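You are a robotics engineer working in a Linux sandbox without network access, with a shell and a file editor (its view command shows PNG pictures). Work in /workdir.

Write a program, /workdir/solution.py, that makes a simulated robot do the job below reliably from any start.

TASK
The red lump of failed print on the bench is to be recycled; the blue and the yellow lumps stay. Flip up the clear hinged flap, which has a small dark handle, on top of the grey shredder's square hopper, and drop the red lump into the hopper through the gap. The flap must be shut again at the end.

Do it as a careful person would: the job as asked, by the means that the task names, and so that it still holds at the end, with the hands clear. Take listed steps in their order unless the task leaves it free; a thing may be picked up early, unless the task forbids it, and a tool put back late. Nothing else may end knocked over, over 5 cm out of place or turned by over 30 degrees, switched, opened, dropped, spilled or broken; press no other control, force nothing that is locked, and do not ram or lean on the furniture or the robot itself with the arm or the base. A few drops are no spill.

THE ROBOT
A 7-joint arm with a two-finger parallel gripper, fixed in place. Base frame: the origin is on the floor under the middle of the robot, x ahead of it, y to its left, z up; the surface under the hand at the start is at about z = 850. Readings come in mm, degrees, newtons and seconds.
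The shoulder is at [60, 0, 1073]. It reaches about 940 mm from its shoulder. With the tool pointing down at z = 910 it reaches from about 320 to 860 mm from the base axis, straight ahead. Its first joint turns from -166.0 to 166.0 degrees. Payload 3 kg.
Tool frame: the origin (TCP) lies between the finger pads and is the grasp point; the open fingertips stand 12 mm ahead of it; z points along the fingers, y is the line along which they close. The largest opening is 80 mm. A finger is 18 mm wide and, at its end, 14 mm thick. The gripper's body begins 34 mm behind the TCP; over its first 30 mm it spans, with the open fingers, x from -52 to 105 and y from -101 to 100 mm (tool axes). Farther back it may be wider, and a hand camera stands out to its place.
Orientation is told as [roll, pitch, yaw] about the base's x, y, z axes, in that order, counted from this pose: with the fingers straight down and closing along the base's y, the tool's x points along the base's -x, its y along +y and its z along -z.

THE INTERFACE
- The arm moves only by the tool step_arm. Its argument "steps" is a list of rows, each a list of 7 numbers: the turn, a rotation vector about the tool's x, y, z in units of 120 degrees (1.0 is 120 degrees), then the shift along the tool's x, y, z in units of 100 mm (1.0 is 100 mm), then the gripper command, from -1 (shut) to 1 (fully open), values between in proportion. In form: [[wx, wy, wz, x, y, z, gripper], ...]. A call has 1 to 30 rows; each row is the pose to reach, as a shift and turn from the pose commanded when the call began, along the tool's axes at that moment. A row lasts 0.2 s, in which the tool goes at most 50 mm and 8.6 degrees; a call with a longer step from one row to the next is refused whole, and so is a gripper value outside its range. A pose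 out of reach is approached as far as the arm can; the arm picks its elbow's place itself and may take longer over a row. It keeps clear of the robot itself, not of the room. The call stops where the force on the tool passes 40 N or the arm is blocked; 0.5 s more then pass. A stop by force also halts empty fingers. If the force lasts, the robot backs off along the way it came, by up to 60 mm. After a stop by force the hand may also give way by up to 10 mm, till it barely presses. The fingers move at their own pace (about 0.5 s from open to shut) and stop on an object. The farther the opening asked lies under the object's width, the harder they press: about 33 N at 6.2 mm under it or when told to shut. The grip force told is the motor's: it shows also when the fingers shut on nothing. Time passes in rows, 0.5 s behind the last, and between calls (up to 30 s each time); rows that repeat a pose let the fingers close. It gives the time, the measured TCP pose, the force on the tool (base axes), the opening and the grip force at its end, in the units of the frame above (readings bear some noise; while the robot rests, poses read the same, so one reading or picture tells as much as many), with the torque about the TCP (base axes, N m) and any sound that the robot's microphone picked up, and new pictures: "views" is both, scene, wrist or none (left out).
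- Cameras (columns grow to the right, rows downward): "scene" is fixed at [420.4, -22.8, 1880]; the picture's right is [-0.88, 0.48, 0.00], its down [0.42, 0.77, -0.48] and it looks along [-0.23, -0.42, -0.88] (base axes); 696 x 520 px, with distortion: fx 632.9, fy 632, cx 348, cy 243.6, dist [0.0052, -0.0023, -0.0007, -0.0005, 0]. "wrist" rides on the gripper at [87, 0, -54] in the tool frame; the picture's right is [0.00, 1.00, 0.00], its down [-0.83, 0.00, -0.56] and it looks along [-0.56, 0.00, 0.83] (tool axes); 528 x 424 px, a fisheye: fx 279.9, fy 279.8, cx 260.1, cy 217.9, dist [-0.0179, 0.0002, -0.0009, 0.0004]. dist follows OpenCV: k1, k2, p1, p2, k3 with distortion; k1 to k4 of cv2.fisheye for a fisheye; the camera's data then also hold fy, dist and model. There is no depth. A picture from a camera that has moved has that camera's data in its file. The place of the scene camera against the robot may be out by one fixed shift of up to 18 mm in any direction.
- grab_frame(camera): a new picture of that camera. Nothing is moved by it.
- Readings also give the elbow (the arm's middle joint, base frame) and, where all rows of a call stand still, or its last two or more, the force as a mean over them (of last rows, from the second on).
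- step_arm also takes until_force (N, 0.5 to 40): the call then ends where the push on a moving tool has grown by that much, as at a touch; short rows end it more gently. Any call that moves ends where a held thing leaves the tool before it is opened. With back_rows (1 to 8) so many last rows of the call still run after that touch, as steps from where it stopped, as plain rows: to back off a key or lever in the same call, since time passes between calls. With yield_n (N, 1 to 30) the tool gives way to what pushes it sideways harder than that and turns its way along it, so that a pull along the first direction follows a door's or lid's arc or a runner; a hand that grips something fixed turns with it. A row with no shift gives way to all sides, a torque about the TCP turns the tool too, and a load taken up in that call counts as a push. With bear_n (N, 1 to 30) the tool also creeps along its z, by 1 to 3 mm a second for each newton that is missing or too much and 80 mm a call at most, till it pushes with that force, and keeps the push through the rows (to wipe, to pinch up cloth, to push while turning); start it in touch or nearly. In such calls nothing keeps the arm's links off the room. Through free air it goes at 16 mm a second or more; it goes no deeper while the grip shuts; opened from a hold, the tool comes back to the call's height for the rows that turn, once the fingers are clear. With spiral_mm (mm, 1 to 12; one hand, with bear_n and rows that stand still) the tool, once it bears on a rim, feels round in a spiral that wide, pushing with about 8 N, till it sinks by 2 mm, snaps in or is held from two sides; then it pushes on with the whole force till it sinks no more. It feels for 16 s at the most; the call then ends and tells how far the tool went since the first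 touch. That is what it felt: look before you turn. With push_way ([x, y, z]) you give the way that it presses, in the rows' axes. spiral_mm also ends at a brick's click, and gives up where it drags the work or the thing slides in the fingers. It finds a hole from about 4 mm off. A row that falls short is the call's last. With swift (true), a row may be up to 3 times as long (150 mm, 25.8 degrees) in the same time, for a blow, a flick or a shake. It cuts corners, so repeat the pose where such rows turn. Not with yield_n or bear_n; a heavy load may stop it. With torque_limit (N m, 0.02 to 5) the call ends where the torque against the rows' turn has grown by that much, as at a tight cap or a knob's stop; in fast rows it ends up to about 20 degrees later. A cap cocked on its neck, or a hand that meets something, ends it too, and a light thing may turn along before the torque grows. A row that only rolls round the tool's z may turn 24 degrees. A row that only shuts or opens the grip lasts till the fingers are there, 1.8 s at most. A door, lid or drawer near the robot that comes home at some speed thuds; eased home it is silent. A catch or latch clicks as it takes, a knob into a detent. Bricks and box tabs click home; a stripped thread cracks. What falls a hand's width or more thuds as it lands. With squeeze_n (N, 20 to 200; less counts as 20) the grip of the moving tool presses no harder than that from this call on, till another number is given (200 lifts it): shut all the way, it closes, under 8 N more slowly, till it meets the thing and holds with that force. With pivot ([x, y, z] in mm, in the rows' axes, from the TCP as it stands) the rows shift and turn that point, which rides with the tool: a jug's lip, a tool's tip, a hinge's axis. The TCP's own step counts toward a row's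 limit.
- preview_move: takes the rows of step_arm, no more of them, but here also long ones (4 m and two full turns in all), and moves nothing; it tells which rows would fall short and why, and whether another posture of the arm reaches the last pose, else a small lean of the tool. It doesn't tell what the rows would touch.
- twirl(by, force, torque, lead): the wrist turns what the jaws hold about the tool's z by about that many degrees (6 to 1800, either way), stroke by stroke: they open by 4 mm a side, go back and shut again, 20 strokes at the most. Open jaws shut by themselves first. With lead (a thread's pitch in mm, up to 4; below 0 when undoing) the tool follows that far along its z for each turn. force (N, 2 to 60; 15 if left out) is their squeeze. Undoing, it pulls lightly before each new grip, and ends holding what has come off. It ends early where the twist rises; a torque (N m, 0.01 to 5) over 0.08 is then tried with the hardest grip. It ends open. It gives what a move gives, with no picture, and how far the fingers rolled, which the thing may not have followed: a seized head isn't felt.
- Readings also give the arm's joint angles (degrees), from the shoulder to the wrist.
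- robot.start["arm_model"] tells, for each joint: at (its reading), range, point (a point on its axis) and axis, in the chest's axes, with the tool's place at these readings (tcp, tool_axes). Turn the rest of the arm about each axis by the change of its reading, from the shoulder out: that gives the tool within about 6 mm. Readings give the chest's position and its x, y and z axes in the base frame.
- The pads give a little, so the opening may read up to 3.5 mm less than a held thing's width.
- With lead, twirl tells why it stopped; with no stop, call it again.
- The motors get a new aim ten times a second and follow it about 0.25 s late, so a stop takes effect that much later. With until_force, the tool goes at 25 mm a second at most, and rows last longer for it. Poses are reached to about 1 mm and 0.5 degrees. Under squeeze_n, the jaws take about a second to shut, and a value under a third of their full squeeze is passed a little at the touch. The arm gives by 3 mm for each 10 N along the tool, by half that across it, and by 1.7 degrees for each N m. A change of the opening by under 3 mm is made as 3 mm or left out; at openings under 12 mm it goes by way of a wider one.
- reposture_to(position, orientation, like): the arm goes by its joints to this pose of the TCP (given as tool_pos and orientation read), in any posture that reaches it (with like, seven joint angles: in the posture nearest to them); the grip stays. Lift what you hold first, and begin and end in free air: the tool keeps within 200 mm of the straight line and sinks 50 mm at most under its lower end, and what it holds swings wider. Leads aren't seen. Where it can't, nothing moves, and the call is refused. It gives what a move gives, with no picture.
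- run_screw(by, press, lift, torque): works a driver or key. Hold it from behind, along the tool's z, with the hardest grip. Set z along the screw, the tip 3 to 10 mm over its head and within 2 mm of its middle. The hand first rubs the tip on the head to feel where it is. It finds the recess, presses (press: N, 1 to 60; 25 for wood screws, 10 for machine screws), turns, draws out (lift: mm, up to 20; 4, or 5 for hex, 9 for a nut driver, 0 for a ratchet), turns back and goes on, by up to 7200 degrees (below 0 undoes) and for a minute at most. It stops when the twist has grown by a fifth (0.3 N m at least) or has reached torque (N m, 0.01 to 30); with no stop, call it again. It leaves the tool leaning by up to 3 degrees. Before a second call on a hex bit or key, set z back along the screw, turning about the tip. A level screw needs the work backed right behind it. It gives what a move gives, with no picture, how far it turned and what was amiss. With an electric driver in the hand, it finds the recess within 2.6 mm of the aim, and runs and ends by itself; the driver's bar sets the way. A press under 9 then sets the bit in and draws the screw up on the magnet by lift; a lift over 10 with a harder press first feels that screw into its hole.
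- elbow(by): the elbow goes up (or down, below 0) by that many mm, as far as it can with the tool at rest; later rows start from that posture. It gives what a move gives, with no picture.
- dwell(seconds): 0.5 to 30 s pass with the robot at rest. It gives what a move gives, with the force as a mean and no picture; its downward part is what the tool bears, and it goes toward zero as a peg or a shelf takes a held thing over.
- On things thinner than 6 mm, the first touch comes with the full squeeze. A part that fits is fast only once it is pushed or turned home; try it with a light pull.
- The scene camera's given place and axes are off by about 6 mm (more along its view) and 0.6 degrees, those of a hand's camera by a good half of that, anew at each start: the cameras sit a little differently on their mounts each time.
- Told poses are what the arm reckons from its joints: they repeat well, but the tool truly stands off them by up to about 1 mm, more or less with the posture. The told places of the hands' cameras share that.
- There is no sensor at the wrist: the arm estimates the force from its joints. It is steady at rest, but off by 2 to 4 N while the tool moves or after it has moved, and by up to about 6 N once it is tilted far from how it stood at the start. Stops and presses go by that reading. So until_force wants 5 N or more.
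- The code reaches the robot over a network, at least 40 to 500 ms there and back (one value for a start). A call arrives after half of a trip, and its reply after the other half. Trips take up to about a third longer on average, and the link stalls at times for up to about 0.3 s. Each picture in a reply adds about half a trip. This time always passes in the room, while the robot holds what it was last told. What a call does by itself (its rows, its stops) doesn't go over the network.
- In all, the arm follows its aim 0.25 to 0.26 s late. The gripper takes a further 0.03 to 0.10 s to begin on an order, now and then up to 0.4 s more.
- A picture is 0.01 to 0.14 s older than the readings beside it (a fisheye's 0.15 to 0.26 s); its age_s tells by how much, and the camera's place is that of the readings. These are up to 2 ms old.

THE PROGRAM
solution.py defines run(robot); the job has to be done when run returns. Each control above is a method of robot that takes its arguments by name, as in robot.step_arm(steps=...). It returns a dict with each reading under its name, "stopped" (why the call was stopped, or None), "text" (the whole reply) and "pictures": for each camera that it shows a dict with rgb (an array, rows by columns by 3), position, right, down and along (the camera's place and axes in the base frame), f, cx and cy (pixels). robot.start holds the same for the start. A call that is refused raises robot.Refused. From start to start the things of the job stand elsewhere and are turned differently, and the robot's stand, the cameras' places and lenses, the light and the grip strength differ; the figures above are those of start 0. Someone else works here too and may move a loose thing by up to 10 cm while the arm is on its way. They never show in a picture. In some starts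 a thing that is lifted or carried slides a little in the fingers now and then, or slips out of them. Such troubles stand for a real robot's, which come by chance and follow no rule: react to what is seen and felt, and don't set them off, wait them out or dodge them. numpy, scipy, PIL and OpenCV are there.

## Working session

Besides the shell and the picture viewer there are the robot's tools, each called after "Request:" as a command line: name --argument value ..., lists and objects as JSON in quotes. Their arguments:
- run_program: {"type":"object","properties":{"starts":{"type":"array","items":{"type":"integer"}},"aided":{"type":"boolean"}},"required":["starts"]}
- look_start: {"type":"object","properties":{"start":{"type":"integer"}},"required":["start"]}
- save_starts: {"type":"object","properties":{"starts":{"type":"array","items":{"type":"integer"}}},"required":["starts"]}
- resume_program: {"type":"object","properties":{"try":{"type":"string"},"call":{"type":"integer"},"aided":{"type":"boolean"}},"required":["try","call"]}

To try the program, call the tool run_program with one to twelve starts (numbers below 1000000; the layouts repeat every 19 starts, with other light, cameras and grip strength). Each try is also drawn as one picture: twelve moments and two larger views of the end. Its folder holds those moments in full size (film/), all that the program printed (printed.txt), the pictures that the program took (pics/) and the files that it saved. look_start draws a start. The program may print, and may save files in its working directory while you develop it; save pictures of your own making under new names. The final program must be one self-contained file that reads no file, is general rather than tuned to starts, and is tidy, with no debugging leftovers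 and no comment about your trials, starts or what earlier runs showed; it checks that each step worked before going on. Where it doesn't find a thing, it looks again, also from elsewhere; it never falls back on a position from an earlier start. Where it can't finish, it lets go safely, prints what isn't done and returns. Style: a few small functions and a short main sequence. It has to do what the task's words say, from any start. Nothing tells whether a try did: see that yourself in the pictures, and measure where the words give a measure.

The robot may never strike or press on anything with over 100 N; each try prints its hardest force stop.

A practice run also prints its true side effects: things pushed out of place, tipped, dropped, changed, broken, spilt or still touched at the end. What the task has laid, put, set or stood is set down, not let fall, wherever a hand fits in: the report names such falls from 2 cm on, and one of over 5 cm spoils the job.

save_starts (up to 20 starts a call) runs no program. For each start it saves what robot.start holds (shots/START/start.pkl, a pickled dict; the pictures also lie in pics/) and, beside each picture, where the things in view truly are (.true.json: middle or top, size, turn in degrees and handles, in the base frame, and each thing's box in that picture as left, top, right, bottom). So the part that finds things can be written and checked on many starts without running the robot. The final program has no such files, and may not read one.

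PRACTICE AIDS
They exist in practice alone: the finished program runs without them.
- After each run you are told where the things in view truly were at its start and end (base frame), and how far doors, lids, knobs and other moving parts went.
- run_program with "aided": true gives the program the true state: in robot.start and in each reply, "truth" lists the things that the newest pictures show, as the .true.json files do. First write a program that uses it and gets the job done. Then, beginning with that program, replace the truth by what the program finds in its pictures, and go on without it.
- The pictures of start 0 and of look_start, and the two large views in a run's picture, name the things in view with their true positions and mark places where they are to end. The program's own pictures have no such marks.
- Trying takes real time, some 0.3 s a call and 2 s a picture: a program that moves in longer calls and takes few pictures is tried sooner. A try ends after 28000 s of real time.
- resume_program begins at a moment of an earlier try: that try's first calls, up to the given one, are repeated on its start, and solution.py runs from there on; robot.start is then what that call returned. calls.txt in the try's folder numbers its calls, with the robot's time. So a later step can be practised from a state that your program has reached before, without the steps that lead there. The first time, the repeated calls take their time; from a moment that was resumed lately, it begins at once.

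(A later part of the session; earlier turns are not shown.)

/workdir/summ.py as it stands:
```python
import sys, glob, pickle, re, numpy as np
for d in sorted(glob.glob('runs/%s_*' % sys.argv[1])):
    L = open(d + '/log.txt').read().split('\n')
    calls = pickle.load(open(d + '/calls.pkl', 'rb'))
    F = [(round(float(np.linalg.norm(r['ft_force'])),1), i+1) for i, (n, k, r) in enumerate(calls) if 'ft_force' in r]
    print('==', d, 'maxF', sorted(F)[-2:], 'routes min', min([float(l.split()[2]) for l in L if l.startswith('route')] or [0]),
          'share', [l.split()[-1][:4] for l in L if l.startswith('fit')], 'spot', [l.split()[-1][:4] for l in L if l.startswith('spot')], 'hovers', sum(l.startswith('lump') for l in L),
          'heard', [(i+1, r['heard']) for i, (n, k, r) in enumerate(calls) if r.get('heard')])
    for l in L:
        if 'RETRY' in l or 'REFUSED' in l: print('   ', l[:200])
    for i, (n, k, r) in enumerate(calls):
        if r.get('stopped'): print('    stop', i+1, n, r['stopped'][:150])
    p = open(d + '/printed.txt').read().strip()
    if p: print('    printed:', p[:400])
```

```bash
cd /workdir && ls && python3 summ.py 023; wc -l parts/*.py; cat build.sh dev_tail.py
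```

```text
__pycache__
base_exp.py
build.sh
cal.pkl
cal2.pkl
dev_tail.py
exp_mast.py
exp_survey.py
hop.py
kin_test.py
parts
parts_v1
pics
plan_out.txt
runs
shots
sol_dev.py
sol_old.py
solution.py
start0
summ.py
t_avg.py
t_cal.py
t_cast.py
t_coarse.py
t_col.py
t_dbg.py
t_dbg2.py
t_dbg3.py
t_dbg4.py
t_edges.py
t_first.py
t_hop.py
t_plan.py
t_pole.py
t_pole2.py
t_red.py
t_scan.py
t_scan2.py
t_shelf.py
t_start.py
tools.py
== runs/023_start105 maxF [(7.4, 55), (9.0, 54)] routes min 1.0 share ['0.96'] spot ['0.79'] hovers 1 heard [(55, 'click')]
== runs/023_start24 maxF [(8.7, 59), (10.7, 60)] routes min 1.0 share ['0.92'] spot ['0.82', '0.82'] hovers 1 heard [(61, 'click')]
      REFUSED reposture_to it found no way there; nothing moved
    RETRY finding the shredder, and so the whole job it found no way there; nothing moved
== runs/023_start55 maxF [(6.8, 56), (9.8, 57)] routes min 1.0 share ['0.97'] spot ['0.72'] hovers 1 heard [(58, 'click')]
== runs/023_start606 maxF [(5.7, 22), (5.7, 56)] routes min 1.0 share ['0.96'] spot ['0.75'] hovers 1 heard [(57, 'click')]
   71 parts/a_geom.py
   41 parts/b_find.py
   51 parts/c_fit.py
  138 parts/d_model.py
  153 parts/e_plan.py
   64 parts/f_hand.py
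   36 parts/g_bench.py
  173 parts/h_job.py
  727 total
#!/bin/sh
cd /workdir
cat parts/[a-h]_*.py > sol_dev.py
if [ "$1" = final ]; then grep -v '^ *log(' sol_dev.py > solution.py; else cat sol_dev.py dev_tail.py > solution.py; fi
python3 -m py_compile solution.py


import pickle as _pickle
np.set_printoptions(suppress=True, precision=1, linewidth=200)
_lines, _calls = [], []
def log(*a):
    _lines.append(" ".join(str(x) for x in a))
class _Spy:
    def __init__(self, robot):
        self._r, self.start, self.Refused = robot, robot.start, robot.Refused
    def __getattr__(self, name):
        def call(**kw):
            try:
                r = getattr(self._r, name)(**kw)
            except self.Refused as e:
                log("  REFUSED", name, e); raise
            _calls.append((name, kw, r))
            if name in ("step_arm", "reposture_to"):
                lid = [t["now"] for t in r.get("truth", []) if t["name"] == "shredder lid"]
                extra = [l for l in r["text"].split("\n") if l.split(":")[0] not in ("t", "tool_pos", "orientation", "ft_force", "torque", "finger_gap", "grasp_force", "joint angles", "elbow", "chest position", "chest axes", "mean force", "joints allow a turn about the tool's z of")]
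                log("  ", len(_calls), name[:4], r["t"], r["tool_pos"], "F", r["ft_force"], "gap", r["finger_gap"], r["grasp_force"], (r["stopped"] or "")[:90], lid or "", extra or "")
            return r
        return call
_run = run
def run(robot):
    try:
        _run(_Spy(robot))
    finally:
        open("log.txt", "w").write("\n".join(_lines) + "\n")
        _pickle.dump(_calls, open("calls.pkl", "wb"))
```

```bash
cd /workdir && cat parts/a_geom.py parts/b_find.py parts/c_fit.py
```

```text
import itertools
from contextlib import contextmanager, suppress

import cv2
import numpy as np
from scipy.ndimage import map_coordinates
from scipy.optimize import least_squares
from scipy.sparse.csgraph import dijkstra
from scipy.spatial.transform import Rotation

DOWN = np.diag([-1.0, 1.0, -1.0])  # the tool's axes at orientation [0, 0, 0]
BENCH = 850.0


def turn(axes, degrees):
    return Rotation.from_euler(axes, degrees, degrees=True).as_matrix()


def grid(*axes):
    return np.array(list(itertools.product(*axes)), float)


def to_base(site, points):
    """Points of the shredder's frame in the base frame; a site is [x, y, yaw] of the hopper."""
    site, points = np.asarray(site, float)[..., None, :], np.atleast_2d(points)
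    c, s = np.cos(np.radians(site[..., 2])), np.sin(np.radians(site[..., 2]))
    x, y, z = np.moveaxis(points, -1, 0)
    return np.stack(np.broadcast_arrays(site[..., 0] + c * x - s * y, site[..., 1] + s * x + c * y, z), -1)


def to_site(site, points):
    return (points - np.array([site[0], site[1], 0])) @ turn("z", site[2])


def project(cam, points):
    """Pixels of base points, and whether they are in the picture and clear of the fingers."""
    x, y, z = np.moveaxis((points - cam["position"]) @ np.array([cam["right"], cam["down"], cam["along"]]).T, -1, 0)
    k, off = np.r_[cam.get("dist", []), np.zeros(5)], np.hypot(x, y) + 1e-9
    seen = z > 0.45 * off
    if cam.get("model") == "fisheye":
        angle = np.arctan2(off, z)
        scale = angle * np.polyval([*k[3::-1], 1], angle ** 2) / off
        seen &= (y < np.where(np.abs(x) < 0.2 * z, 0.6, 0.26) * z) & (angle < 1.02)
    else:
        z = np.maximum(z, 1)
        scale = np.polyval([k[4], k[1], k[0], 1], (off / z) ** 2) / z
    u, v = cam["cx"] + cam["f"] * scale * x, cam["cy"] + cam.get("fy", cam["f"]) * scale * y
    height, width = cam["rgb"].shape[:2]
    return np.stack([u, v], -1), seen & (u > 1) & (v > 1) & (u < width - 2) & (v < height - 2)


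def sample(cam, image, points, unseen=np.nan):
    """The values of a one-channel image where the camera sees these base points."""
    pixels, seen = project(cam, points)
    return np.where(seen, map_coordinates(image, [pixels[..., 1], pixels[..., 0]], order=1), unseen)


def colours(cam):
    """For each colour that matters, an image of how well the pixels match it (0 to 1)."""
    r, g, b = np.moveaxis(np.log(cv2.GaussianBlur(cam["rgb"].astype(np.float32), (0, 0), 1) + 6), -1, 0)
    over = lambda value, level, width: np.clip(0.5 + (value - level) / width, 0, 1)
    warm, ruddy = over(r - b, 0.42, 0.25), over(r - g, 0.6, 0.2)
    orange = over(g - b, 0.03 + 0.1 * (r - g), 0.1)
    return {"wood": warm * over(r, 3.6, 0.4) * over(0.6, r - g, 0.2) * over(0.85, g - b, 0.2),
            "grey": (1 - warm) * over(g, 3.5, 0.3) * over(4.8, g, 0.4),
            "dark": over(3.85, r, 0.5) * over(0.6, r - b, 0.3),
            "red": ruddy * (1 - orange),
            "flakes": ruddy * orange,
            "pellets": (1 - warm) * over(g, 3.3, 0.3) * over(r - b, -0.1, 0.1),
            "blue": over(b - r, 0.3, 0.3),
            "yellow": over(g - b, 0.85, 0.3) * over(0.4, r - g, 0.2)}


def patch(xs, ys, zs):
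    return grid(*(np.linspace(*a) if np.ndim(a) else [a] for a in (xs, ys, zs)))


LOOKS = [("dark", patch((-45, 45, 3), (-35, 35, 3), 1090)),         # hopper
         ("grey", patch((-182, -112, 2), (-62, 62, 4), 1070)),      # drive housing
         ("dark", patch((-170, -124, 2), (110, 230, 3), 1020)),     # motor
         ("wood", patch((-220, 120, 6), (-230, -130, 2), BENCH)),   # bench in front
         ("wood", patch((140, 260, 2), (-60, 200, 4), BENCH)),      # bench to the right
         ("wood", patch((-40, 80, 3), (200, 280, 2), BENCH))]       # bench behind


def likeness(cams, sites):
    """How much the pictures look like the shredder standing at each of the sites (0 to 1)."""
    total, count = np.zeros((2, len(LOOKS), len(sites)))
    for cam in cams:
        images = colours(cam)
        for i, (colour, points) in enumerate(LOOKS):
            values = sample(cam, images[colour], to_base(sites, points))
            total[i] += np.nansum(values, 1)
            count[i] += np.isfinite(values).sum(1)
    return np.average((total + 1.2) / (count + 3), 0, [2, 2, 1, 1, 1, 1])


def best_site(cams, sites):
    scores = likeness(cams, sites)
    weights = np.exp((scores - scores.max()) / 0.005)
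    near = np.abs(sites - sites[scores.argmax()]).max(1) < 40
    return np.average(sites[near], 0, weights[near]), scores.max()


def spot_shredder(cams):
    """A rough site of the shredder anywhere in reach, and how good the match is."""
    spots = patch((-900, 900, 91), (-900, 900, 91), 1090)
    spots = spots[np.abs(np.hypot(*spots.T[:2]) - 620) < 320]
    dark = np.max([sample(cam, colours(cam)["dark"], spots, 0) for cam in cams], 0)
    sites = (spots[dark >= 0.3 * dark.max(), None] * [1, 1, 0] + grid([0], [0], range(0, 360, 10))).reshape(-1, 3)
    site, _ = best_site(cams, sites)
    return best_site(cams, site + patch((-32, 32, 17), (-32, 32, 17), (-12, 12, 13)))


X, Y, Z = np.eye(3)
# Points along the shredder's edges, and the side on which each edge is brighter.
EDGES = [(patch((-34, 34, 8), -59.6, 1072.8), -Z), (patch((-34, 34, 8), -61.4, 1055.9), Z),            # yellow label
         (patch(-40.7, -60.7, (1058, 1068, 4)), X), (patch(40.5, -60.7, (1058, 1068, 4)), -X),
         (patch(-64.3, (-40, 40, 8), 1093.4), -X), (patch(64, (-40, 40, 8), 1093.4), X),               # rim
         (patch((-50, 50, 8), 55.7, 1090.3), Y), (patch((-50, 50, 8), -60.2, 1092.4), Z),
         (patch(-104.8, -80.5, (1025, 1041, 4)), X),                                                   # display
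         (patch((-80, 80, 10), -77.8, 852.9), -Y), (patch(84.3, -80, (865, 950, 6)), X)]               # foot


def corrected(cam, mount):
    """The picture with its camera shifted (mm) and turned (degrees) in its own axes."""
    axes = np.array([cam["right"], cam["down"], cam["along"]])
    right, down, along = turn("xyz", mount[3:]).T @ axes
    return {**cam, "position": cam["position"] + mount[:3] @ axes, "right": right, "down": down, "along": along}


def find_edges(cam, site, reach):
    """Points of the shredder's edges, the pixels where the picture shows them, and their normals there."""
    points = np.vstack([p for p, _ in EDGES])
    ahead = points + np.vstack([[(p[1] - p[0]) / 10] * len(p) for p, _ in EDGES])
    bright = points + np.vstack([[side] * len(p) for p, side in EDGES])
    (pixels, seen), (ahead, _), (bright, _) = (project(cam, to_base(site, p)) for p in (points, ahead, bright))
    normals = (ahead - pixels)[:, ::-1] * [1, -1]
    normals /= np.linalg.norm(normals, axis=1, keepdims=True)
    normals *= np.sign(np.sum(normals * (bright - pixels), 1, keepdims=True))
    steps = np.arange(-reach, reach + 0.1, 0.25)
    lines = pixels[:, None] + steps[:, None] * normals[:, None]
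    image = np.sqrt(cv2.GaussianBlur(cam["rgb"][..., 0].astype(np.float32), (0, 0), 0.8) + 4)
    value = lambda at: map_coordinates(image, [at[..., 1], at[..., 0]], order=1, mode="nearest")
    slopes = value(lines + normals[:, None]) - value(lines - normals[:, None])
    best = (slopes * (1 - 0.3 * (steps / reach) ** 2)).argmax(1)
    keep = seen & (slopes.max(1) > 0.7) & (np.abs(steps[best]) < reach)
    return points[keep], lines[np.arange(len(best)), best][keep], normals[keep]


def fit_shredder(cams, site):
    """Fits the site and the hand camera's mount to the edges; also gives the share of edges that agree."""
    guess = np.r_[site, np.zeros(6)]
    for reach in (16, 12, 8, 6, 4, 3, 3):
        found = [find_edges(corrected(cam, guess[3:]), guess[:3], reach) for cam in cams]

        def misses(p):
            off = np.concatenate([np.sum((project(corrected(cam, p[3:]), to_base(p[:3], points))[0] - pixels) * normals, 1)
                                  for cam, (points, pixels, normals) in zip(cams, found)]) * 3 / reach
            return np.r_[np.sign(off) * np.sqrt(np.log1p(off ** 2)), p[3:] / [3, 3, 3, 0.3, 0.3, 0.3]]
        fit = least_squares(misses, guess, x_scale="jac")
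        guess = fit.x
    return guess[:3], guess[3:], np.sum(np.abs(fit.fun[:-6]) < 0.9) / (len(cams) * sum(len(p) for p, _ in EDGES))
```

```bash
cd /workdir && cat parts/d_model.py parts/e_plan.py
```

```text
PIVOT, HANDLE = np.array([0, 66, 1100.0]), np.array([0, -40, 1131.0])
HANDLE_WIDTH, LUMP_WIDTH = (6, 13), (15, 44)  # the openings at which the fingers hold them
# Solids are [x from, to, y from, to, z from, to, radius added all round in x and y].
FLAP = np.array([[-75, 75, -65, 66, 1094, 1100, 0], [-31, 31, -40, -40, 1127, 1135, 4.5],
                 [-31, -31, -40, -40, 1100, 1135, 5], [31, 31, -40, -40, 1100, 1135, 5]])
MACHINE = np.array([[-88, 88, -80, 80, 850, 870, 0], [-88, -68, -80, 80, 850, 965, 0],
                    [68, 88, -80, 80, 850, 965, 0], [0, 0, 0, 0, 850, 930, 47], [88, 106, -70, 70, 850, 872, 0],
                    [-69, 69, -60, 60, 962, 1020, 0], [-69, -63, -60, 60, 962, 1094, 0],
                    [63, 69, -60, 60, 962, 1094, 0], [-69, 69, -60, -54, 962, 1094, 0],
                    [-69, 69, 54, 60, 962, 1094, 0], [-198, -96, -80, 80, 850, 1070, 0],
                    [-186, -108, -91, -80, 955, 997, 0], [-200, -94, 80, 260, 850, 1045, 0]])
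FURNITURE = np.array([[-290, 2000, -270, 400, 0, BENCH, 0],       # bench
                      [340, 640, -20, 140, 850, 1110, 0],         # extruder
                      [-2000, 2000, 370, 500, 0, 3000, 0],        # wall
                      [-2000, 2000, 315, 400, 1220, 1850, 0],     # tools and brackets on it
                      [-178, 2000, 215, 400, 1427, 1850, 0]])     # shelves
# The robot's foot, mast and head as upright cylinders [x, y, z from, to, radius] in the base frame.
BODY = np.array([[60, 0, 0, 1130, 100], [-160, 175, 0, 1500, 35], [-160, 175, 1495, 1585, 85]])


def balls(xs, ys, zs, radius):
    points = patch(xs, ys, zs)
    return np.c_[points, np.full(len(points), radius)]


# Balls [x, y, z, radius] in the tool's frame; a finger's y counts from its pad.
FINGER = np.vstack([balls((-6, 6, 2), (3, 11, 2), (-5, 8.5, 2), 3), balls((-6, 6, 2), 21, (-32, -23, 2), 5)])
PALM = np.vstack([balls((-12, 12, 2), (-95, 95, 13), -41, 6), balls((-13, 13, 2), (-91, 91, 9), -65, 10),
                  balls((-14, 14, 2), (-86, 86, 7), -96, 14), balls(0, (-66, 90, 2), -120, 18),
                  balls((-20, 20, 2), -70, -128, 20), balls(0, 0, (-150, -130, 2), 45),
                  balls(-49, (-13, 13, 2), (-78, -47, 3), 3), balls((35, 65, 3), 0, -83, 11),
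                  balls(94, (-10, 10, 2), -52, 4), balls(104, (-10, 10, 2), -67, 4), balls(89, 0, -67, 16)])
CAMERA = np.array([87, 0, -54])


def flap_turn(angle):
    return turn("x", -np.asarray(angle, float).reshape(-1, 1)).reshape(*np.shape(angle), 3, 3)


def handle_at(angle):
    return PIVOT + flap_turn(angle) @ (HANDLE - PIVOT)


def angle_of(handle):
    y, z = np.array([handle - PIVOT, HANDLE - PIVOT]).T[1:]
    return -np.diff(np.degrees(np.arctan2(z, -y)))[0]


def distance(points, solids):
    """How far the points are from the nearest solid; below 0 inside it."""
    def both(a, b):
        return np.where((a > 0) & (b > 0), np.sqrt(a * a + b * b), np.maximum(a, b))

    nearest = np.inf
    for solid in solids:
        x, y, z = (np.maximum(solid[2 * i] - points[..., i], points[..., i] - solid[2 * i + 1]) for i in range(3))
        nearest = np.minimum(nearest, both(both(x, y) - solid[6], z))
    return nearest


def in_sight(eyes, points):
    """Whether the lines from the eyes to the points miss the shredder and the furniture."""
    lines = np.linspace(*np.broadcast_arrays(eyes, points), 100)
    return distance(lines, [*MACHINE, *FURNITURE]).min(0) > 2


class Room:
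    """What the arm has to keep clear of, in the shredder's frame."""

    def __init__(self, site=None, **loose):
        self.site, self.loose, self.flap, self.lump = site, loose, 0.0, None

    def space(self, centres, radii, flap=None):
        """The least free space round each set of balls."""
        body = np.c_[to_site(self.site, BODY[:, :3])[:, [0, 0, 1, 1]], BODY[:, 2:]]
        solids = [*MACHINE, *FURNITURE, *body, *self.loose.values()]
        as_shut = (centres - PIVOT) @ flap_turn(self.flap if flap is None else flap) + PIVOT
        return (np.minimum(distance(centres, solids), distance(as_shut, FLAP)) - radii).min(-1)

    def hazard(self, points):
        """How bad a fall from these points would be: high up near the bench's edge, or onto something."""
        overhang = np.maximum(-170 - points[:, :2], 0).sum(1) * (points[:, 2] - BENCH) / 4000
        beneath = distance(points * [1, 1, 0] + [0, 0, BENCH + 65], [*MACHINE, *self.loose.values()])
        return overhang + 4 * np.clip(1 - beneath / 45, 0, 1)

    def hand_space(self, places, axes, gap, flap=None):
        """The free space round the fingers, which may come down to the bench, and round the rest of the hand."""
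        finger = FINGER + [0, gap / 2, 0, 0]
        parts = (np.vstack([finger, finger * [1, -1, 1, 1]]), [-np.inf, -np.inf, BENCH + 22]), (PALM, -np.inf)
        return [self.space(np.maximum(places[..., None, :] + part[:, :3] @ np.swapaxes(axes, -1, -2), floor), part[:, 3], flap)
                for part, floor in parts]


class Arm:
    """The arm's kinematics in the base frame, for many postures at once."""

    def __init__(self, start):
        model = {name: np.array(value, float) for name, value in start["arm_model"].items()}
        self.zero, self.limits = model["at"], model["range"]
        self.limits[3, 0] = 38  # short of the stretched elbow
        self.points, self.tcp = model["point"] + start["chest position"], model["tcp"] + start["chest position"]
        self.spins = model["axis"] / np.linalg.norm(model["axis"], axis=1, keepdims=True)
        self.tool = Rotation.from_matrix(model["tool_axes"].T).as_matrix()

    def joints(self, q):
        """The tool's place and axes, and a point on each joint with the joint's axis."""
        axes, shift, points, spins = np.tile(np.eye(3), (len(q), 1, 1)), 0, [], []
        for j in range(7):
            points.append(axes @ self.points[j] + shift)
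            spins.append(axes @ self.spins[j])
            axes = axes @ Rotation.from_rotvec(np.outer(q[:, j] - self.zero[j], self.spins[j]), degrees=True).as_matrix()
            shift = points[j] - axes @ self.points[j]
        return axes @ self.tcp + shift, axes @ self.tool, np.stack(points, 1), np.stack(spins, 1)

    def solve(self, q, places, axes, rounds):
        """The postures that reach the poses by the least motion from q, and whether they do."""
        for _ in range(rounds):
            at, facing, points, spins = self.joints(q)
            miss = np.c_[(places - at) / 500, Rotation.from_matrix(axes @ facing.swapaxes(1, 2)).as_rotvec()]
            rates = np.concatenate([np.cross(spins, at[:, None] - points) / 500, spins], 2)
            step = (rates @ np.linalg.solve(rates.swapaxes(1, 2) @ rates + 1e-4 * np.eye(6), miss[..., None]))[..., 0]
            step /= np.maximum(1, np.abs(step).max(1, keepdims=True) / 0.35)
            q = np.clip(q + np.degrees(step), self.limits[:, 0] + 3, self.limits[:, 1] - 3)
        return q, np.abs(miss).max(1) < 0.002

    def space(self, q, room, flap=None):
        """The free space round the links from the elbow to the wrist."""
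        at, facing, points, spins = self.joints(q)
        elbow, wrist, fore, side = points[:, 3], points[:, 5], spins[:, 4], spins[:, 5]
        head = at - 207 * facing[..., 2]
        parts = [(elbow + 55 * spins[:, 3], 65), (elbow - 55 * spins[:, 3], 65), (wrist - 290 * fore, 62),
                 (wrist - 220 * fore, 60), (wrist - 150 * fore + 70 * side, 42), (wrist - 80 * fore + 82 * side, 40),
                 (wrist + 80 * side, 52), (wrist, 58), ((wrist + head) / 2, 52), (head + 15 * facing[..., 2], 50),
                 (head - 40 * facing[..., 2], 52)]
        centres = to_site(room.site, np.stack([centre for centre, _ in parts], 1))
        return room.space(centres, np.array([radius for _, radius in parts]), flap)


DICE = np.random.default_rng(0)


class Unfinished(Exception):
    """A step can't be done; the text says why."""


def need(condition, problem):
    if not condition:
        raise Unfinished(problem)


def risk(space, least, scale):
    return np.where(space < least, np.inf, 4 * np.exp(-np.maximum(space, 0) / scale))


def plan(arm, room, now, paths, axes, costs, gap, flaps=None):
    """Picks the best of several tool paths (shredder's frame, each with fixed axes).

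    Gives its index and the posture to begin it in.
    """
    flaps = np.full(paths.shape[:2], room.flap) if flaps is None else flaps
    fingers, palm = room.hand_space(paths, axes[:, None], gap, flaps)
    costs = costs + risk(fingers.min(1), 1, 4) + risk(palm.min(1), 2, 8) + 2 * risk(np.minimum(fingers, palm)[:, 0], 4, 12)
    places, facings = to_base(room.site, paths), turn("z", room.site[2]) @ axes
    bearing = np.degrees(np.arctan2(*(places[0, 0] - arm.points[0])[1::-1]))
    seeds = np.array([now] + [[bearing + swivel, -15, -swivel, 110, 0, 80, roll]
                              for swivel, roll in grid(range(-60, 61, 30), (-150, -45, 60))])
    best = np.inf, None, None
    for batch in np.array_split(np.argsort(costs), len(costs) // 40 + 1):
        if costs[batch[0]] >= best[0]:
            break
        which = np.repeat(batch, len(seeds))
        first, ok = arm.solve(np.tile(seeds, (len(batch), 1)), places[which, 0], facings[which], 30)
        q, space, slack = first, np.inf, np.inf
        for step in range(paths.shape[1]):
            q, reached = arm.solve(q, places[which, step], facings[which], 4)
            ok &= reached
            space = np.minimum(space, arm.space(q, room, flaps[which, step]))
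            slack = np.minimum(slack, np.abs(q[..., None] - arm.limits).min((1, 2)))
        total = (costs[which] + risk(space, 8, 15) + risk(slack, 3.5, 5) + np.abs(first - now).sum(1) / 400
                 + (first[:, 2] / 110) ** 2 + np.where(ok, 0, np.inf))
        if total.min() < best[0]:
            best = total.min(), which[total.argmin()], first[total.argmin()]
    need(best[1] is not None, "the hand has no room or no reach there")
    return best[1:]


def nearby(arm, room, q):
    """Postures like q with the tool a little aside, higher up or in front of the shredder."""
    at, facing, _, _ = arm.joints(q[None])
    x, y, z = spot = to_site(room.site, at[0])
    spots = np.vstack([grid({x, np.clip(x, -100, 100)}, (y, -60, -160, -220), {z, *np.maximum(z, [1030, 1180, 1300])}),
                       spot + 80 * np.array([X, -X, Y, -Y])])
    postures, ok = arm.solve(np.tile(q, (len(spots), 1)), to_base(room.site, spots), facing, 20)
    return postures[ok]


def cheapest(stops, toll):
    """The cheapest chain of stops from the first to the second, or None; a leg's toll is found only when needed."""
    costs = np.linalg.norm(stops[:, None] - stops, axis=2) + 10
    known = set()
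    while len(known) < 2500:
        total, onward = dijkstra(costs, indices=1, return_predecessors=True)
        if np.isinf(total[0]):
            break
        way = [0]
        while way[-1] != 1:
            way.append(onward[way[-1]])
        legs = {(min(leg), max(leg)) for leg in zip(way, way[1:])} - known
        if not legs:
            log("route", len(stops), len(known), len(way), round(total[0]))
            return list(stops[way[1:]])
        for a, b in legs:
            costs[a, b] = costs[b, a] = costs[a, b] * toll(stops[a], stops[b])
        known |= legs
    log("route", len(stops), len(known), 0, 0)
    return None


def route(arm, room, start, goal, gap, carrying):
    """The postures to pass on a short, roomy way between two postures, or None; a load stays over the bare bench."""
    def survey(q):
        at, facing, _, _ = arm.joints(q)
        at, facing = to_site(room.site, at), turn("z", -room.site[2]) @ facing
        return at, np.min([*room.hand_space(at, facing, gap), arm.space(q, room)], 0)

    def toll(a, b):
        q = np.linspace(a, b, 3 + int(np.linalg.norm(b - a) / 2.5))
        at, space = survey(q)
        least = np.minimum(tight / 2, tight - 2) + 0.2 * np.linalg.norm(q[:, None] - ends, axis=2)
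        if np.any(space < np.minimum(least.min(1), 15)):
            return np.inf
        return np.mean(1 + 10 * np.exp(-space / 12) + carrying * room.hazard(at))

    def by_way_of(*postures):
        stops = np.vstack(postures)
        return cheapest(np.vstack([ends, stops[survey(stops)[1] > 15]]), toll)

    ends = np.array([start, goal])
    tight, near = survey(ends)[1], np.vstack([nearby(arm, room, q) for q in ends])
    drawn_in = DICE.uniform([-160, -75, -60, 55, -20, 80, start[6] - 5], [160, -20, 60, 120, 20, 130, start[6]], (120, 7))
    return by_way_of(near) or (None if carrying else by_way_of(near, drawn_in))


def tool_axes(heading, lean, side_lean=0):
    """Tool axes in the shredder's frame.

    At heading 0 the camera is on the near side; lean tips the hand toward the camera, side_lean along the fingers' line.
    """
    angles = np.stack(np.broadcast_arrays(heading + 90, -lean, side_lean), -1)
    return turn("ZYX", angles) @ DOWN


def view_options(target, spans, headings, leans):
    """Tool poses from which the hand camera sees a point from so far off, clear of the fingers."""
    choices, target = grid(spans, headings, leans), np.array(target, float)
    span, heading, lean = choices.T
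    axes = tool_axes(heading, lean)
    eyes = target - span[:, None] * (axes @ [-0.375, 0, 0.927])
    costs = np.abs(choices - choices[0]) @ [1 / 60, 1 / 30, 1 / 10] + 20 * ~in_sight(eyes, target)
    return (eyes - axes @ CAMERA)[:, None], axes, costs


def flap_options(start, ends):
    """Ways to take the handle, swing the flap with the tool's axes fixed, and draw back."""
    end, side, lean, back = grid(ends, (-90, 90), range(-30, 31, 10), range(-35, 11, 5)).T
    axes = flap_turn(back) @ tool_axes(side, lean)
    flaps = start + (end[:, None] - start) * np.r_[0, 0, np.linspace(0, 1, 8), 1, 1]
    paths = handle_at(flaps) - np.r_[50, 25, np.full(8, 2), 25, 50][:, None] * axes[:, None, :, 2]
    return paths, axes, np.abs(end - ends[0]) / 4 + np.abs(lean) / 30, flaps


def grasp_options(lump):
    """Ways down to a lump on the bench: along the fingers or plumb, upright or leaning away from neighbours."""
    leans = (-50, -40, -30, -20, -10, 0, 10, 15, 20, 25, 29, 32, 35)
    heading, lean, plumb, shy = grid(range(0, 360, 10), leans, (0, 1), (0, 4, 8)).T
    axes = tool_axes(heading, lean)
    grips = np.array([*lump, BENCH + 17]) + (shy * np.sign(lean))[:, None] * axes[..., 0] * [1, 1, 0]
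    up = np.where(plumb[:, None], Z, -axes[..., 2])
    paths = grips[:, None] + np.array([100, 75, 50, 30, 15, 0])[:, None] * up[:, None]
    overhang = np.maximum(-235 - paths[:, 0, :2], 0).sum(1)
    return paths, axes, np.abs(lean) / 25 + shy / 4 + plumb / 20 + overhang / 30


def drop_options():
    """Ways to bring the lump down into the hopper's mouth, the lower the better."""
    heading, lean, y, z = grid((-20, 0, 20, 160, 180, 200), range(-40, 41, 5), (-20, -10, 0), range(1072, 1115, 6)).T
    axes = tool_axes(heading, lean)
    paths = np.c_[0 * y, y, z][:, None] - np.array([110, 80, 50, 25, 0])[:, None] * axes[:, None, :, 2]
    return paths, axes, (z - 1072) / 4 + np.abs(lean) / 40 + np.abs(y) / 40
```

```bash
cd /workdir && cat parts/f_hand.py parts/g_bench.py parts/h_job.py
```

```text
class Hand:
    """Moves the tool, and keeps the pose last commanded, from which the rows of a call count."""

    def __init__(self, robot):
        self.robot, self.arm, self.gap, self.mount, self.heard = robot, Arm(robot.start), 80, np.zeros(6), ""
        self.note(robot.start)

    def note(self, reply, aim=None):
        """Takes in a reply; tells whether the tool came to the pose aimed at."""
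        self.q, self.at, self.force = (np.array(reply[name], float) for name in ("joint angles", "tool_pos", "ft_force"))
        self.opening, self.heard = reply["finger_gap"], self.heard + str(reply.get("heard", ""))
        arrived = aim is not None and not reply["stopped"]
        self.place, self.axes = aim if arrived else (self.at, turn("xyz", reply["orientation"]) @ DOWN)
        return arrived

    def holds(self, widths):
        return self.gap == 0 and widths[0] < self.opening < widths[1]

    def glide(self, places, **options):
        """Takes the tool through base points without turning it; tells whether it arrived."""
        corners = np.vstack([self.place, places])
        rows = np.vstack([np.linspace(a, b, 2 + int(np.linalg.norm(b - a) / 25))[1:] for a, b in zip(corners, corners[1:])])
        steps = [[0, 0, 0, *shift, self.gap / 40 - 1] for shift in ((rows - self.place) @ self.axes / 100).tolist()]
        return self.note(self.robot.step_arm(steps=steps, **options), (rows[-1], self.axes))

    def grip(self, gap):
        self.gap = gap
        self.glide([self.place] * 2)

    def travel(self, postures):
        """Goes through postures, in pieces short enough to keep to the way between them."""
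        loaded = self.holds(LUMP_WIDTH)
        for corner in postures:
            for q in np.linspace(self.q, corner, 2 + int(np.abs(corner - self.q).max() / 45))[1:]:
                (place,), (axes,), _, _ = self.arm.joints(q[None])
                if np.allclose(place, self.place, atol=0.5) and np.allclose(axes, self.axes, atol=0.01):
                    continue
                angles = Rotation.from_matrix(axes @ DOWN).as_euler("xyz", degrees=True)
                reply = self.robot.reposture_to(position=place.tolist(), orientation=angles.tolist(), like=q.tolist())
                arrived = self.note(reply, (place, axes))
                need(self.holds(LUMP_WIDTH) or not loaded, "the lump slipped out of the fingers")
                need(arrived, "the arm was stopped on its way")

    def ready(self, room, options, gap):
        """Goes to the start of the best of these tool paths and gives that option; empty fingers are set to the gap."""
        paths, axes, costs, *flaps = options
        loaded = self.holds(LUMP_WIDTH)
        for _ in range(6):
            best, posture = plan(self.arm, room, self.q, paths, axes, costs, gap, *flaps)
            way = route(self.arm, room, self.q, posture, gap, loaded)
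            if way:
                if gap != self.gap and not loaded:
                    self.grip(gap)
                self.travel(way)
                return [part[best] for part in options]
            costs[best] = np.inf
        raise Unfinished("the arm has no free way there")

    def look(self):
        """A picture from the hand camera, taken at rest."""
        self.robot.dwell(seconds=0.6)
        return corrected(self.robot.grab_frame(camera="wrist")["pictures"]["wrist"], self.mount)


BENCH_TOP, HOPPER_FLOOR = ((-286, 560), (-272, 300)), ((-62, 62), (-52, 52))
# The lumps, the jar and the cup that stay: the least area (mm2) and the level of the colour, the radius and the height.
LOOSE = {"blue": (400, 9, 19, 30), "yellow": (400, 9, 20, 30), "flakes": (1200, 3, 44, 87), "pellets": (1200, 5, 42, 85)}


def blobs(cam, site, image, area, z, least, most=6000):
    """The middles of an image's patches that lie on a level of the shredder's frame, the largest first."""
    (left, right), (front, back) = area
    cells = np.stack(np.meshgrid(np.arange(left, right, 2), np.arange(front, back, 2), [z]), -1)[:, :, 0]
    match = cv2.GaussianBlur(sample(cam, image, to_base(site, cells), 0), (0, 0), 2)
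    _, _, stats, middles = cv2.connectedComponentsWithStats((match > 0.5).astype(np.uint8))
    found = [np.r_[[left, front] + 2 * middles[i], z] for i in np.argsort(-stats[:, 4])
             if i and least < 4 * stats[i, 4] < most]
    return [middle for middle in found if in_sight(to_site(site, cam["position"]), middle)]


def shows(cam, site, middle, radius):
    """Whether a thing on the bench lies wholly in the picture."""
    return project(cam, to_base(site, middle + patch((-radius, radius, 3), (-radius, radius, 3), 0)))[1].all()


def scan_bench(cam, room):
    """Notes the loose things that the picture shows; tells whether the red lump is among them."""
    images, eye = colours(cam), to_site(room.site, cam["position"])
    for colour, (least, level, radius, height) in LOOSE.items():
        for middle in blobs(cam, room.site, images[colour], BENCH_TOP, BENCH + level, least)[:1]:
            steep = np.linalg.norm((middle - eye)[:2]) < 2 * (eye[2] - BENCH)
            if steep and middle[0] > radius - 300 and (colour not in room.loose or shows(cam, room.site, middle, radius)):
                room.loose[colour] = [*middle[[0, 0, 1, 1]], BENCH, BENCH + height, radius]
    for lump in blobs(cam, room.site, images["red"], BENCH_TOP, BENCH + 9, 350, 2600):
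        if shows(cam, room.site, lump, 14):
            room.lump = lump
            return True
    return False


# Views are the point looked at, the distances, and the tool's headings and leans, the preferred ones first.
SHREDDER_VIEWS = [((-20, -64, 1040), [span], headings, (8, 18, 28))
                  for span, headings in ((290, (-50, -40, -30)), (290, (50, 40, 30)), (340, (0, -15, 15)))]
BENCH_VIEWS = [((x, y, BENCH + 15), (400, 340, 460), (0, 30, -30, 60, -60, 90, -90), (0, -10, 10, 20, 30))
               for x, y in ((0, -170), (-220, -100), (250, -170), (200, 40), (-250, 60))]
HOPPER_VIEWS = [((0, y, 1030), (300, 330, 270), (0, 30, -30, 60, -60, 90, -90), (-20, -15, -10, -5, 0))
                for y in (-20, -42)]


def pictures_from(hand, room, views):
    """One picture after another, from those of the views that the arm can get to."""
    for view in views:
        with suppress(Unfinished):
            hand.ready(room, view_options(*view), 80)
            yield hand.look()


def look_round(hand):
    """Pictures of the surroundings, taken with the arm drawn in."""
    for bearing in np.linspace(-100, 100, 5) * (-1 if hand.q[0] > 0 else 1):
        hand.travel([np.array([bearing, -40, 0, 100, 0, 115, 45])])
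        yield hand.look()
    yield hand.robot.grab_frame(camera="scene")["pictures"]["scene"]


def find_shredder(hand, room, cams):
    """Spots the shredder in the pictures so far and measures it from three sides."""
    site, match = spot_shredder(cams)
    log("spot", site, match)
    if match < 0.68:
        cams += look_round(hand)
        site, match = spot_shredder(cams)
    need(match > 0.62, "it is in none of the pictures")
    rough = Room(site, unseen=[*FURNITURE[0, :5], BENCH + 90, 0])
    views = list(pictures_from(hand, rough, SHREDDER_VIEWS))
    cams += views
    need(len(views) > 1, "the arm can't get to look at it")
    site, mount, share = fit_shredder(views, site)
    log("fit", site, mount, share)
    need(share > 0.75, "its edges don't match the pictures")
    room.site, hand.mount = site, mount
    for cam in views:
        scan_bench(corrected(cam, mount), room)


@contextmanager
def by_the_handle(hand, room, ends):
    """Takes the handle in a way that reaches one of these angles, and lets go afterwards.

    Gives that angle and a function that swings the flap through angles.
    """
    path, axes, _, flaps = hand.ready(room, flap_options(room.flap, ends), 22)
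    offset = path[2] - handle_at(room.flap)

    def swing(angles):
        arrived = hand.glide(to_base(room.site, handle_at(angles) + offset))
        room.flap = angle_of(to_site(room.site, hand.at) - offset)
        log("flap", room.flap)
        need(hand.holds(HANDLE_WIDTH), "the handle slipped out of the fingers")
        return arrived
    try:
        need(hand.glide(to_base(room.site, path[2]), until_force=10), "the way to the handle is blocked")
        hand.grip(0)
        need(hand.holds(HANDLE_WIDTH), "the fingers missed the handle")
        yield flaps[-1], swing
    finally:
        hand.grip(22)
        hand.glide(hand.place - 50 * hand.axes[:, 2])


def open_flap(hand, room):
    with by_the_handle(hand, room, np.arange(88, 54, -3)) as (end, swing):
        need(swing(np.linspace(room.flap, end, 25)[1:]), "the flap is stuck")


def shut_flap(hand, room):
    """Eases the flap down and presses on, a little at a time, until its catch clicks."""
    with by_the_handle(hand, room, [0]) as (_, swing):
        need(swing(np.linspace(room.flap, 6, 22)[1:]), "the flap is stuck")
        hand.heard = ""
        for angles in [[4, 2, 1, 0], *np.arange(-1.0, -9, -1)[:, None]]:
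            if not swing(angles) or "click" in hand.heard:
                break
        need(room.flap < (1.5 if "click" in hand.heard else 0.3), "its catch doesn't take")
        room.flap = 0.0


def find_lump(hand, room):
    """Looks over the bench from one place after another; tells whether the red lump lies there."""
    return any(scan_bench(cam, room) for cam in pictures_from(hand, room, BENCH_VIEWS))


def hover_over_lump(hand, room):
    """Comes over the red lump, following it if it has been moved; gives the way down to it."""
    for _ in range(5):
        need(room.lump is not None or find_lump(hand, room), "the red lump is nowhere on the bench")
        aim, room.lump = room.lump, None
        path, axes, _ = hand.ready(room, grasp_options(aim[:2]), 54)
        seen = scan_bench(hand.look(), room)
        log("lump", aim, room.lump, "axes", axes[:, 0], axes[:, 2], np.min(room.hand_space(path, axes, 54), 1), {c: np.array(b[1:3]) for c, b in room.loose.items()})
        if seen and np.all(np.abs((room.lump - aim) @ axes)[:2] < [6, 4]) and np.min(room.hand_space(path, axes, 54)) > 0:
            return to_base(room.site, path)
    raise Unfinished("the red lump doesn't stay in sight")


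def pick_up(hand, room):
    path = hover_over_lump(hand, room)
    if hand.glide(path[2]) and hand.glide(path[-1], until_force=10):
        hand.grip(0)
    if not hand.holds(LUMP_WIDTH):
        hand.grip(54)
    hand.glide(path[0])
    need(hand.holds(LUMP_WIDTH), "the fingers didn't get the lump")


def let_go(hand, room, options):
    """Lowers the lump along the best of these ways and opens the fingers at its end."""
    path = to_base(room.site, hand.ready(room, options, 48)[0])
    down = hand.glide(path[2]) and hand.glide(path[-1], until_force=10)
    if down or np.linalg.norm(hand.at - path[-1]) < 15:
        hand.grip(48)
    hand.glide(path[0])
    need(not hand.holds(LUMP_WIDTH), "the way down is blocked")


def in_hopper(hand, room):
    return any(blobs(cam, room.site, colours(cam)["red"], HOPPER_FLOOR, 1030, 120)
               for cam in pictures_from(hand, room, HOPPER_VIEWS))


def feed_lump(hand, room):
    """Brings the red lump into the hopper, from the fingers or from wherever it lies by now."""
    if not hand.holds(LUMP_WIDTH):
        if room.lump is None and in_hopper(hand, room):
            return
        pick_up(hand, room)
    let_go(hand, room, drop_options())
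    need(in_hopper(hand, room), "the red lump isn't seen in the hopper")


def put_back(hand, room):
    let_go(hand, room, grasp_options(room.lump[:2]))


def stand_clear(hand, room):
    hand.ready(room, view_options(*SHREDDER_VIEWS[-1]), 80)


def run(robot):
    hand, room = Hand(robot), Room()

    def attempt(what, step, *more, tries=3):
        for _ in range(tries):
            try:
                step(hand, room, *more)
                return True
            except (Unfinished, robot.Refused) as problem:
                reason = problem
                log("RETRY", what, problem)
        print(f"Not done: {what} ({reason}).")
        return False

    if not attempt("finding the shredder, and so the whole job", find_shredder, list(robot.start["pictures"].values())):
        return
    if attempt("opening the flap and feeding in the red lump", open_flap):
        attempt("dropping the red lump into the hopper", feed_lump, tries=7)
    if hand.holds(LUMP_WIDTH):
        attempt("putting the red lump back", put_back)
    if room.flap and not hand.holds(LUMP_WIDTH):
        attempt("shutting the flap", shut_flap)
    attempt("drawing the hand clear", stand_clear)
```

```bash
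cd /workdir && head -40 runs/023_start24/log.txt; cat t_plan.py; cat summ.py; nproc
```

```text
spot [200.8 744.8 317.3] 0.8293466646447141
route 12 21 0 0
route 97 301 5 7909
   1 repo 3.1 [-273.1, 185.2, 1235.4] F [1.9, 0.8, 1.1] gap 80.0 0.1   
   2 repo 4.6 [-250.4, 45.6, 1209.7] F [0.9, 1.9, -0.4] gap 80.0 0.0   
  REFUSED reposture_to it found no way there; nothing moved
RETRY finding the shredder, and so the whole job it found no way there; nothing moved
spot [200.8 744.8 317.3] 0.8293466646447141
route 28 186 0 0
route 125 383 4 241
   3 repo 8.6 [-295.6, 53.9, 1411.0] F [2.2, 1.8, -0.4] gap 80.0 0.1   
   4 repo 10.2 [-271.7, -27.7, 1590.9] F [1.3, 1.4, 0.5] gap 80.0 0.1   
   5 repo 12.1 [-47.7, 148.8, 1675.9] F [1.8, 2.0, -0.4] gap 80.0 0.1   
   6 repo 13.8 [218.6, 234.4, 1654.4] F [2.2, 2.1, -0.3] gap 80.0 0.0   
   7 repo 15.6 [169.4, 514.4, 1506.1] F [1.2, 1.6, -2.6] gap 80.0 0.0   
   8 repo 17.2 [93.5, 696.4, 1249.9] F [0.3, 0.5, -0.4] gap 80.0 0.0  [-0.0] 
route 19 1 2 105
   11 repo 20.4 [121.6, 682.8, 1251.1] F [1.6, 1.9, -2.3] gap 80.0 0.0  [-0.0] 
   12 repo 22.2 [148.9, 660.2, 1249.8] F [1.6, 1.2, -0.2] gap 80.0 0.1  [-0.0] 
route 20 1 2 71
   15 repo 25.2 [118.8, 659.5, 1271.5] F [1.1, 1.5, -0.2] gap 80.0 0.0  [-0.0] 
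   16 repo 26.7 [91.0, 654.8, 1292.8] F [1.7, 0.0, -0.4] gap 80.0 0.0  [-0.0] 
fit [177.7 742.7 314.8] [-2.2  1.4  6.9 -0.3  0.3  0.2] 0.9210526315789473
route 26 7 2 137
   19 step 33.4 [91.2, 654.9, 1293.2] F [1.5, 0.4, 0.1] gap 21.7 0.1  [-0.0] 
   20 repo 35.0 [107.1, 677.8, 1253.3] F [0.9, 0.6, 1.3] gap 21.7 0.1  [-0.0] 
   21 repo 36.6 [128.7, 692.0, 1214.9] F [2.0, -1.3, 0.1] gap 21.7 0.1  [-0.0] 
   22 repo 38.2 [155.9, 696.5, 1177.6] F [0.5, 1.4, 0.3] gap 21.7 0.1  [-0.0] 
   23 step 40.8 [149.4, 713.9, 1132.3] F [2.2, 2.6, 0.1] gap 21.7 0.1  [-0.0] 
   24 step 42.0 [149.3, 713.6, 1132.4] F [1.5, 1.7, -0.2] gap 9.8 22.9  [0.0] 
   25 step 47.4 [206.4, 770.4, 1211.7] F [-1.8, -2.1, 1.9] gap 9.8 23.3  [60.7] 
flap 60.46534348663011
   26 step 49.0 [206.5, 770.4, 1211.7] F [0.6, 0.2, -0.7] gap 21.8 0.1  [60.7] 
   27 step 50.0 [214.0, 753.2, 1255.5] F [1.2, -0.1, -0.4] gap 21.8 0.2  [60.7] 
route 28 98 4 267
   28 step 52.9 [213.8, 753.2, 1255.4] F [1.1, -0.2, -0.3] gap 53.8 0.0  [60.7] 
   29 repo 54.4 [148.1, 687.6, 1300.0] F [0.6, 2.2, 1.2] gap 53.8 0.1  [60.7] 
   30 repo 56.2 [108.2, 692.0, 1253.0] F [1.9, 0.7, 1.3] gap 53.8 0.1  [60.7] 
   31 repo 58.0 [61.8, 693.2, 1213.5] F [1.4, 1.3, -1.2] gap 53.8 0.0  [60.7] 
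   32 repo 59.7 [6.2, 688.4, 1180.6] F [1.8, 2.0, 0.0] gap 53.8 0.1  [60.7] 
from tools import *
import sol_dev as D, time, sys, os
from multiprocessing import Pool
np.set_printoptions(suppress=True,precision=0,linewidth=200)
BLUE={0:(-150,-150),1:(-85,-150),2:(-8,-150),3:(-5,-150),4:(-4,-150),5:(-190,-184),6:(-82,-150),7:(-190,-109),8:(-82,-150),9:(-221,-150),10:(4,-150),12:(-152,-150),15:(-74,-150),16:(-87,-150),14:(-5,-150)}
def desc(R): return np.r_[np.degrees(np.arctan2(R[0,0],-R[1,0])),np.degrees(np.arcsin(-R[:2,2]))]
def one(job):
    s,seed=job; rng=np.random.default_rng(seed*100+s); out=[]; routes=[]
    D.log=lambda *a: routes.append(a[2])
    d,t=load(s); S=layout(s); arm=D.Arm(d); room=D.Room(S); st={'q':np.array(d['joint angles'])}
    lump0=D.to_site(S,np.array(t['failed print']['centre'])); bx,by=BLUE.get(s%19,(-80,-150))
    room.loose={'f':[189,189,-160,-160,850,937,44],'p':[428,428,-170,-170,850,935,42],'b':[bx,bx,by,by,850,880,19],'y':[bx-50,bx-50,by-60,by-60,850,880,20]}
    lump=lump0
    while seed:
        a=rng.uniform(0,7); lump=lump0+rng.uniform(30,100)*np.array([np.cos(a),np.sin(a),0])
        if lump[0]>-268 and lump[1]>-255 and D.distance(lump,[*D.MACHINE,*room.loose.values(),D.FURNITURE[1]])>19: break
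    def do(name,opt,gap,carry=False):
        paths,axes,costs,*fl=opt; t0=time.time()
        try:
            for k in range(6):
                i,g=D.plan(arm,room,st['q'],paths,axes,costs,gap,*fl)
                w=D.route(arm,room,st['q'],g,gap,carry)
                if w: break
                costs[i]=np.inf; out.append(name+' REROUTE')
            D.need(w,'no route')
        except D.Unfinished as e: out.append('%s FAIL %s'%(name,e)); return
        if carry:
            ww=np.array([st['q'],*w]); out.append('carry '+' '.join(str(x) for x in D.to_site(S,arm.joints(ww)[0]).round().astype(int)))
            qq=np.vstack([np.linspace(a,b,30) for a,b in zip(ww,ww[1:])]); at=D.to_site(S,arm.joints(qq)[0]); out.append('ymin %.0f jar %.0f'%(at[:,1].min(),np.hypot(at[:,0]-189,at[:,1]+160).min()))
        q=g
        for p in list(paths[i])+([] if fl else list(paths[i][::-1])): q=arm.solve(q[None],D.to_base(S,p),D.turn('z',S[2])@axes[i],5)[0][0]
        st['q']=q
        if fl: room.flap=fl[0][i][-1]
        if name in('grasp','drop'): out.append('%s %s %s'%(name,desc(axes[i]),np.min(room.hand_space(paths[i],axes[i],gap),1))+(' z%.0f'%paths[i][-1,2] if carry else ' shy%.0f'%np.linalg.norm((paths[i][-1]-lump)[:2])))
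        if name=='open': out.append('flap %.0f'%room.flap)
        if costs[i]>=20: out.append(name+' HIDDEN')
        if routes[-1]<1: out.append('%s route %.2f'%(name,routes[-1]))
        if time.time()-t0>6: out.append('%s %.0fs'%(name,time.time()-t0))
    if seed==0:
        for v in D.SHREDDER_VIEWS: do('v',D.view_options(*v),80)
    else: do('v',D.view_options(*D.SHREDDER_VIEWS[2]),80)
    do('open',D.flap_options(0,np.arange(88,54,-3)),22)
    do('grasp',D.grasp_options(lump[:2]),54); qg=st['q']
    do('drop',D.drop_options(),48,True)
    do('hop',D.view_options(*D.HOPPER_VIEWS[0]),80); qh=st['q']
    do('hop2',D.view_options(*D.HOPPER_VIEWS[1]),80)
    st['q']=qg; do('g-hop',D.view_options(*D.HOPPER_VIEWS[0]),80)
    if seed==0:
        for k,v in enumerate(D.BENCH_VIEWS): do('bench%d'%k,D.view_options(*v),80)
    st['q']=qh; do('shut',D.flap_options(room.flap,[0]),22)
    do('clear',D.view_options(*D.SHREDDER_VIEWS[2]),80)
    return '%d %s '%(s,lump[:2])+' | '.join(out)
if __name__=='__main__':
    jobs=[(s,int(k)) for k in sys.argv[1:] for s in range(19)]
    with Pool(os.cpu_count()) as p:
        for r in p.imap(one,jobs): print(r,flush=True)
import sys, glob, pickle, re, numpy as np
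for d in sorted(glob.glob('runs/%s_*' % sys.argv[1])):
    L = open(d + '/log.txt').read().split('\n')
    calls = pickle.load(open(d + '/calls.pkl', 'rb'))
    F = [(round(float(np.linalg.norm(r['ft_force'])),1), i+1) for i, (n, k, r) in enumerate(calls) if 'ft_force' in r]
    print('==', d, 'maxF', sorted(F)[-2:], 'routes min', min([float(l.split()[2]) for l in L if l.startswith('route')] or [0]),
          'share', [l.split()[-1][:4] for l in L if l.startswith('fit')], 'spot', [l.split()[-1][:4] for l in L if l.startswith('spot')], 'hovers', sum(l.startswith('lump') for l in L),
          'heard', [(i+1, r['heard']) for i, (n, k, r) in enumerate(calls) if r.get('heard')])
    for l in L:
        if 'RETRY' in l or 'REFUSED' in l: print('   ', l[:200])
    for i, (n, k, r) in enumerate(calls):
        if r.get('stopped'): print('    stop', i+1, n, r['stopped'][:150])
    p = open(d + '/printed.txt').read().strip()
    if p: print('    printed:', p[:400])
2
```

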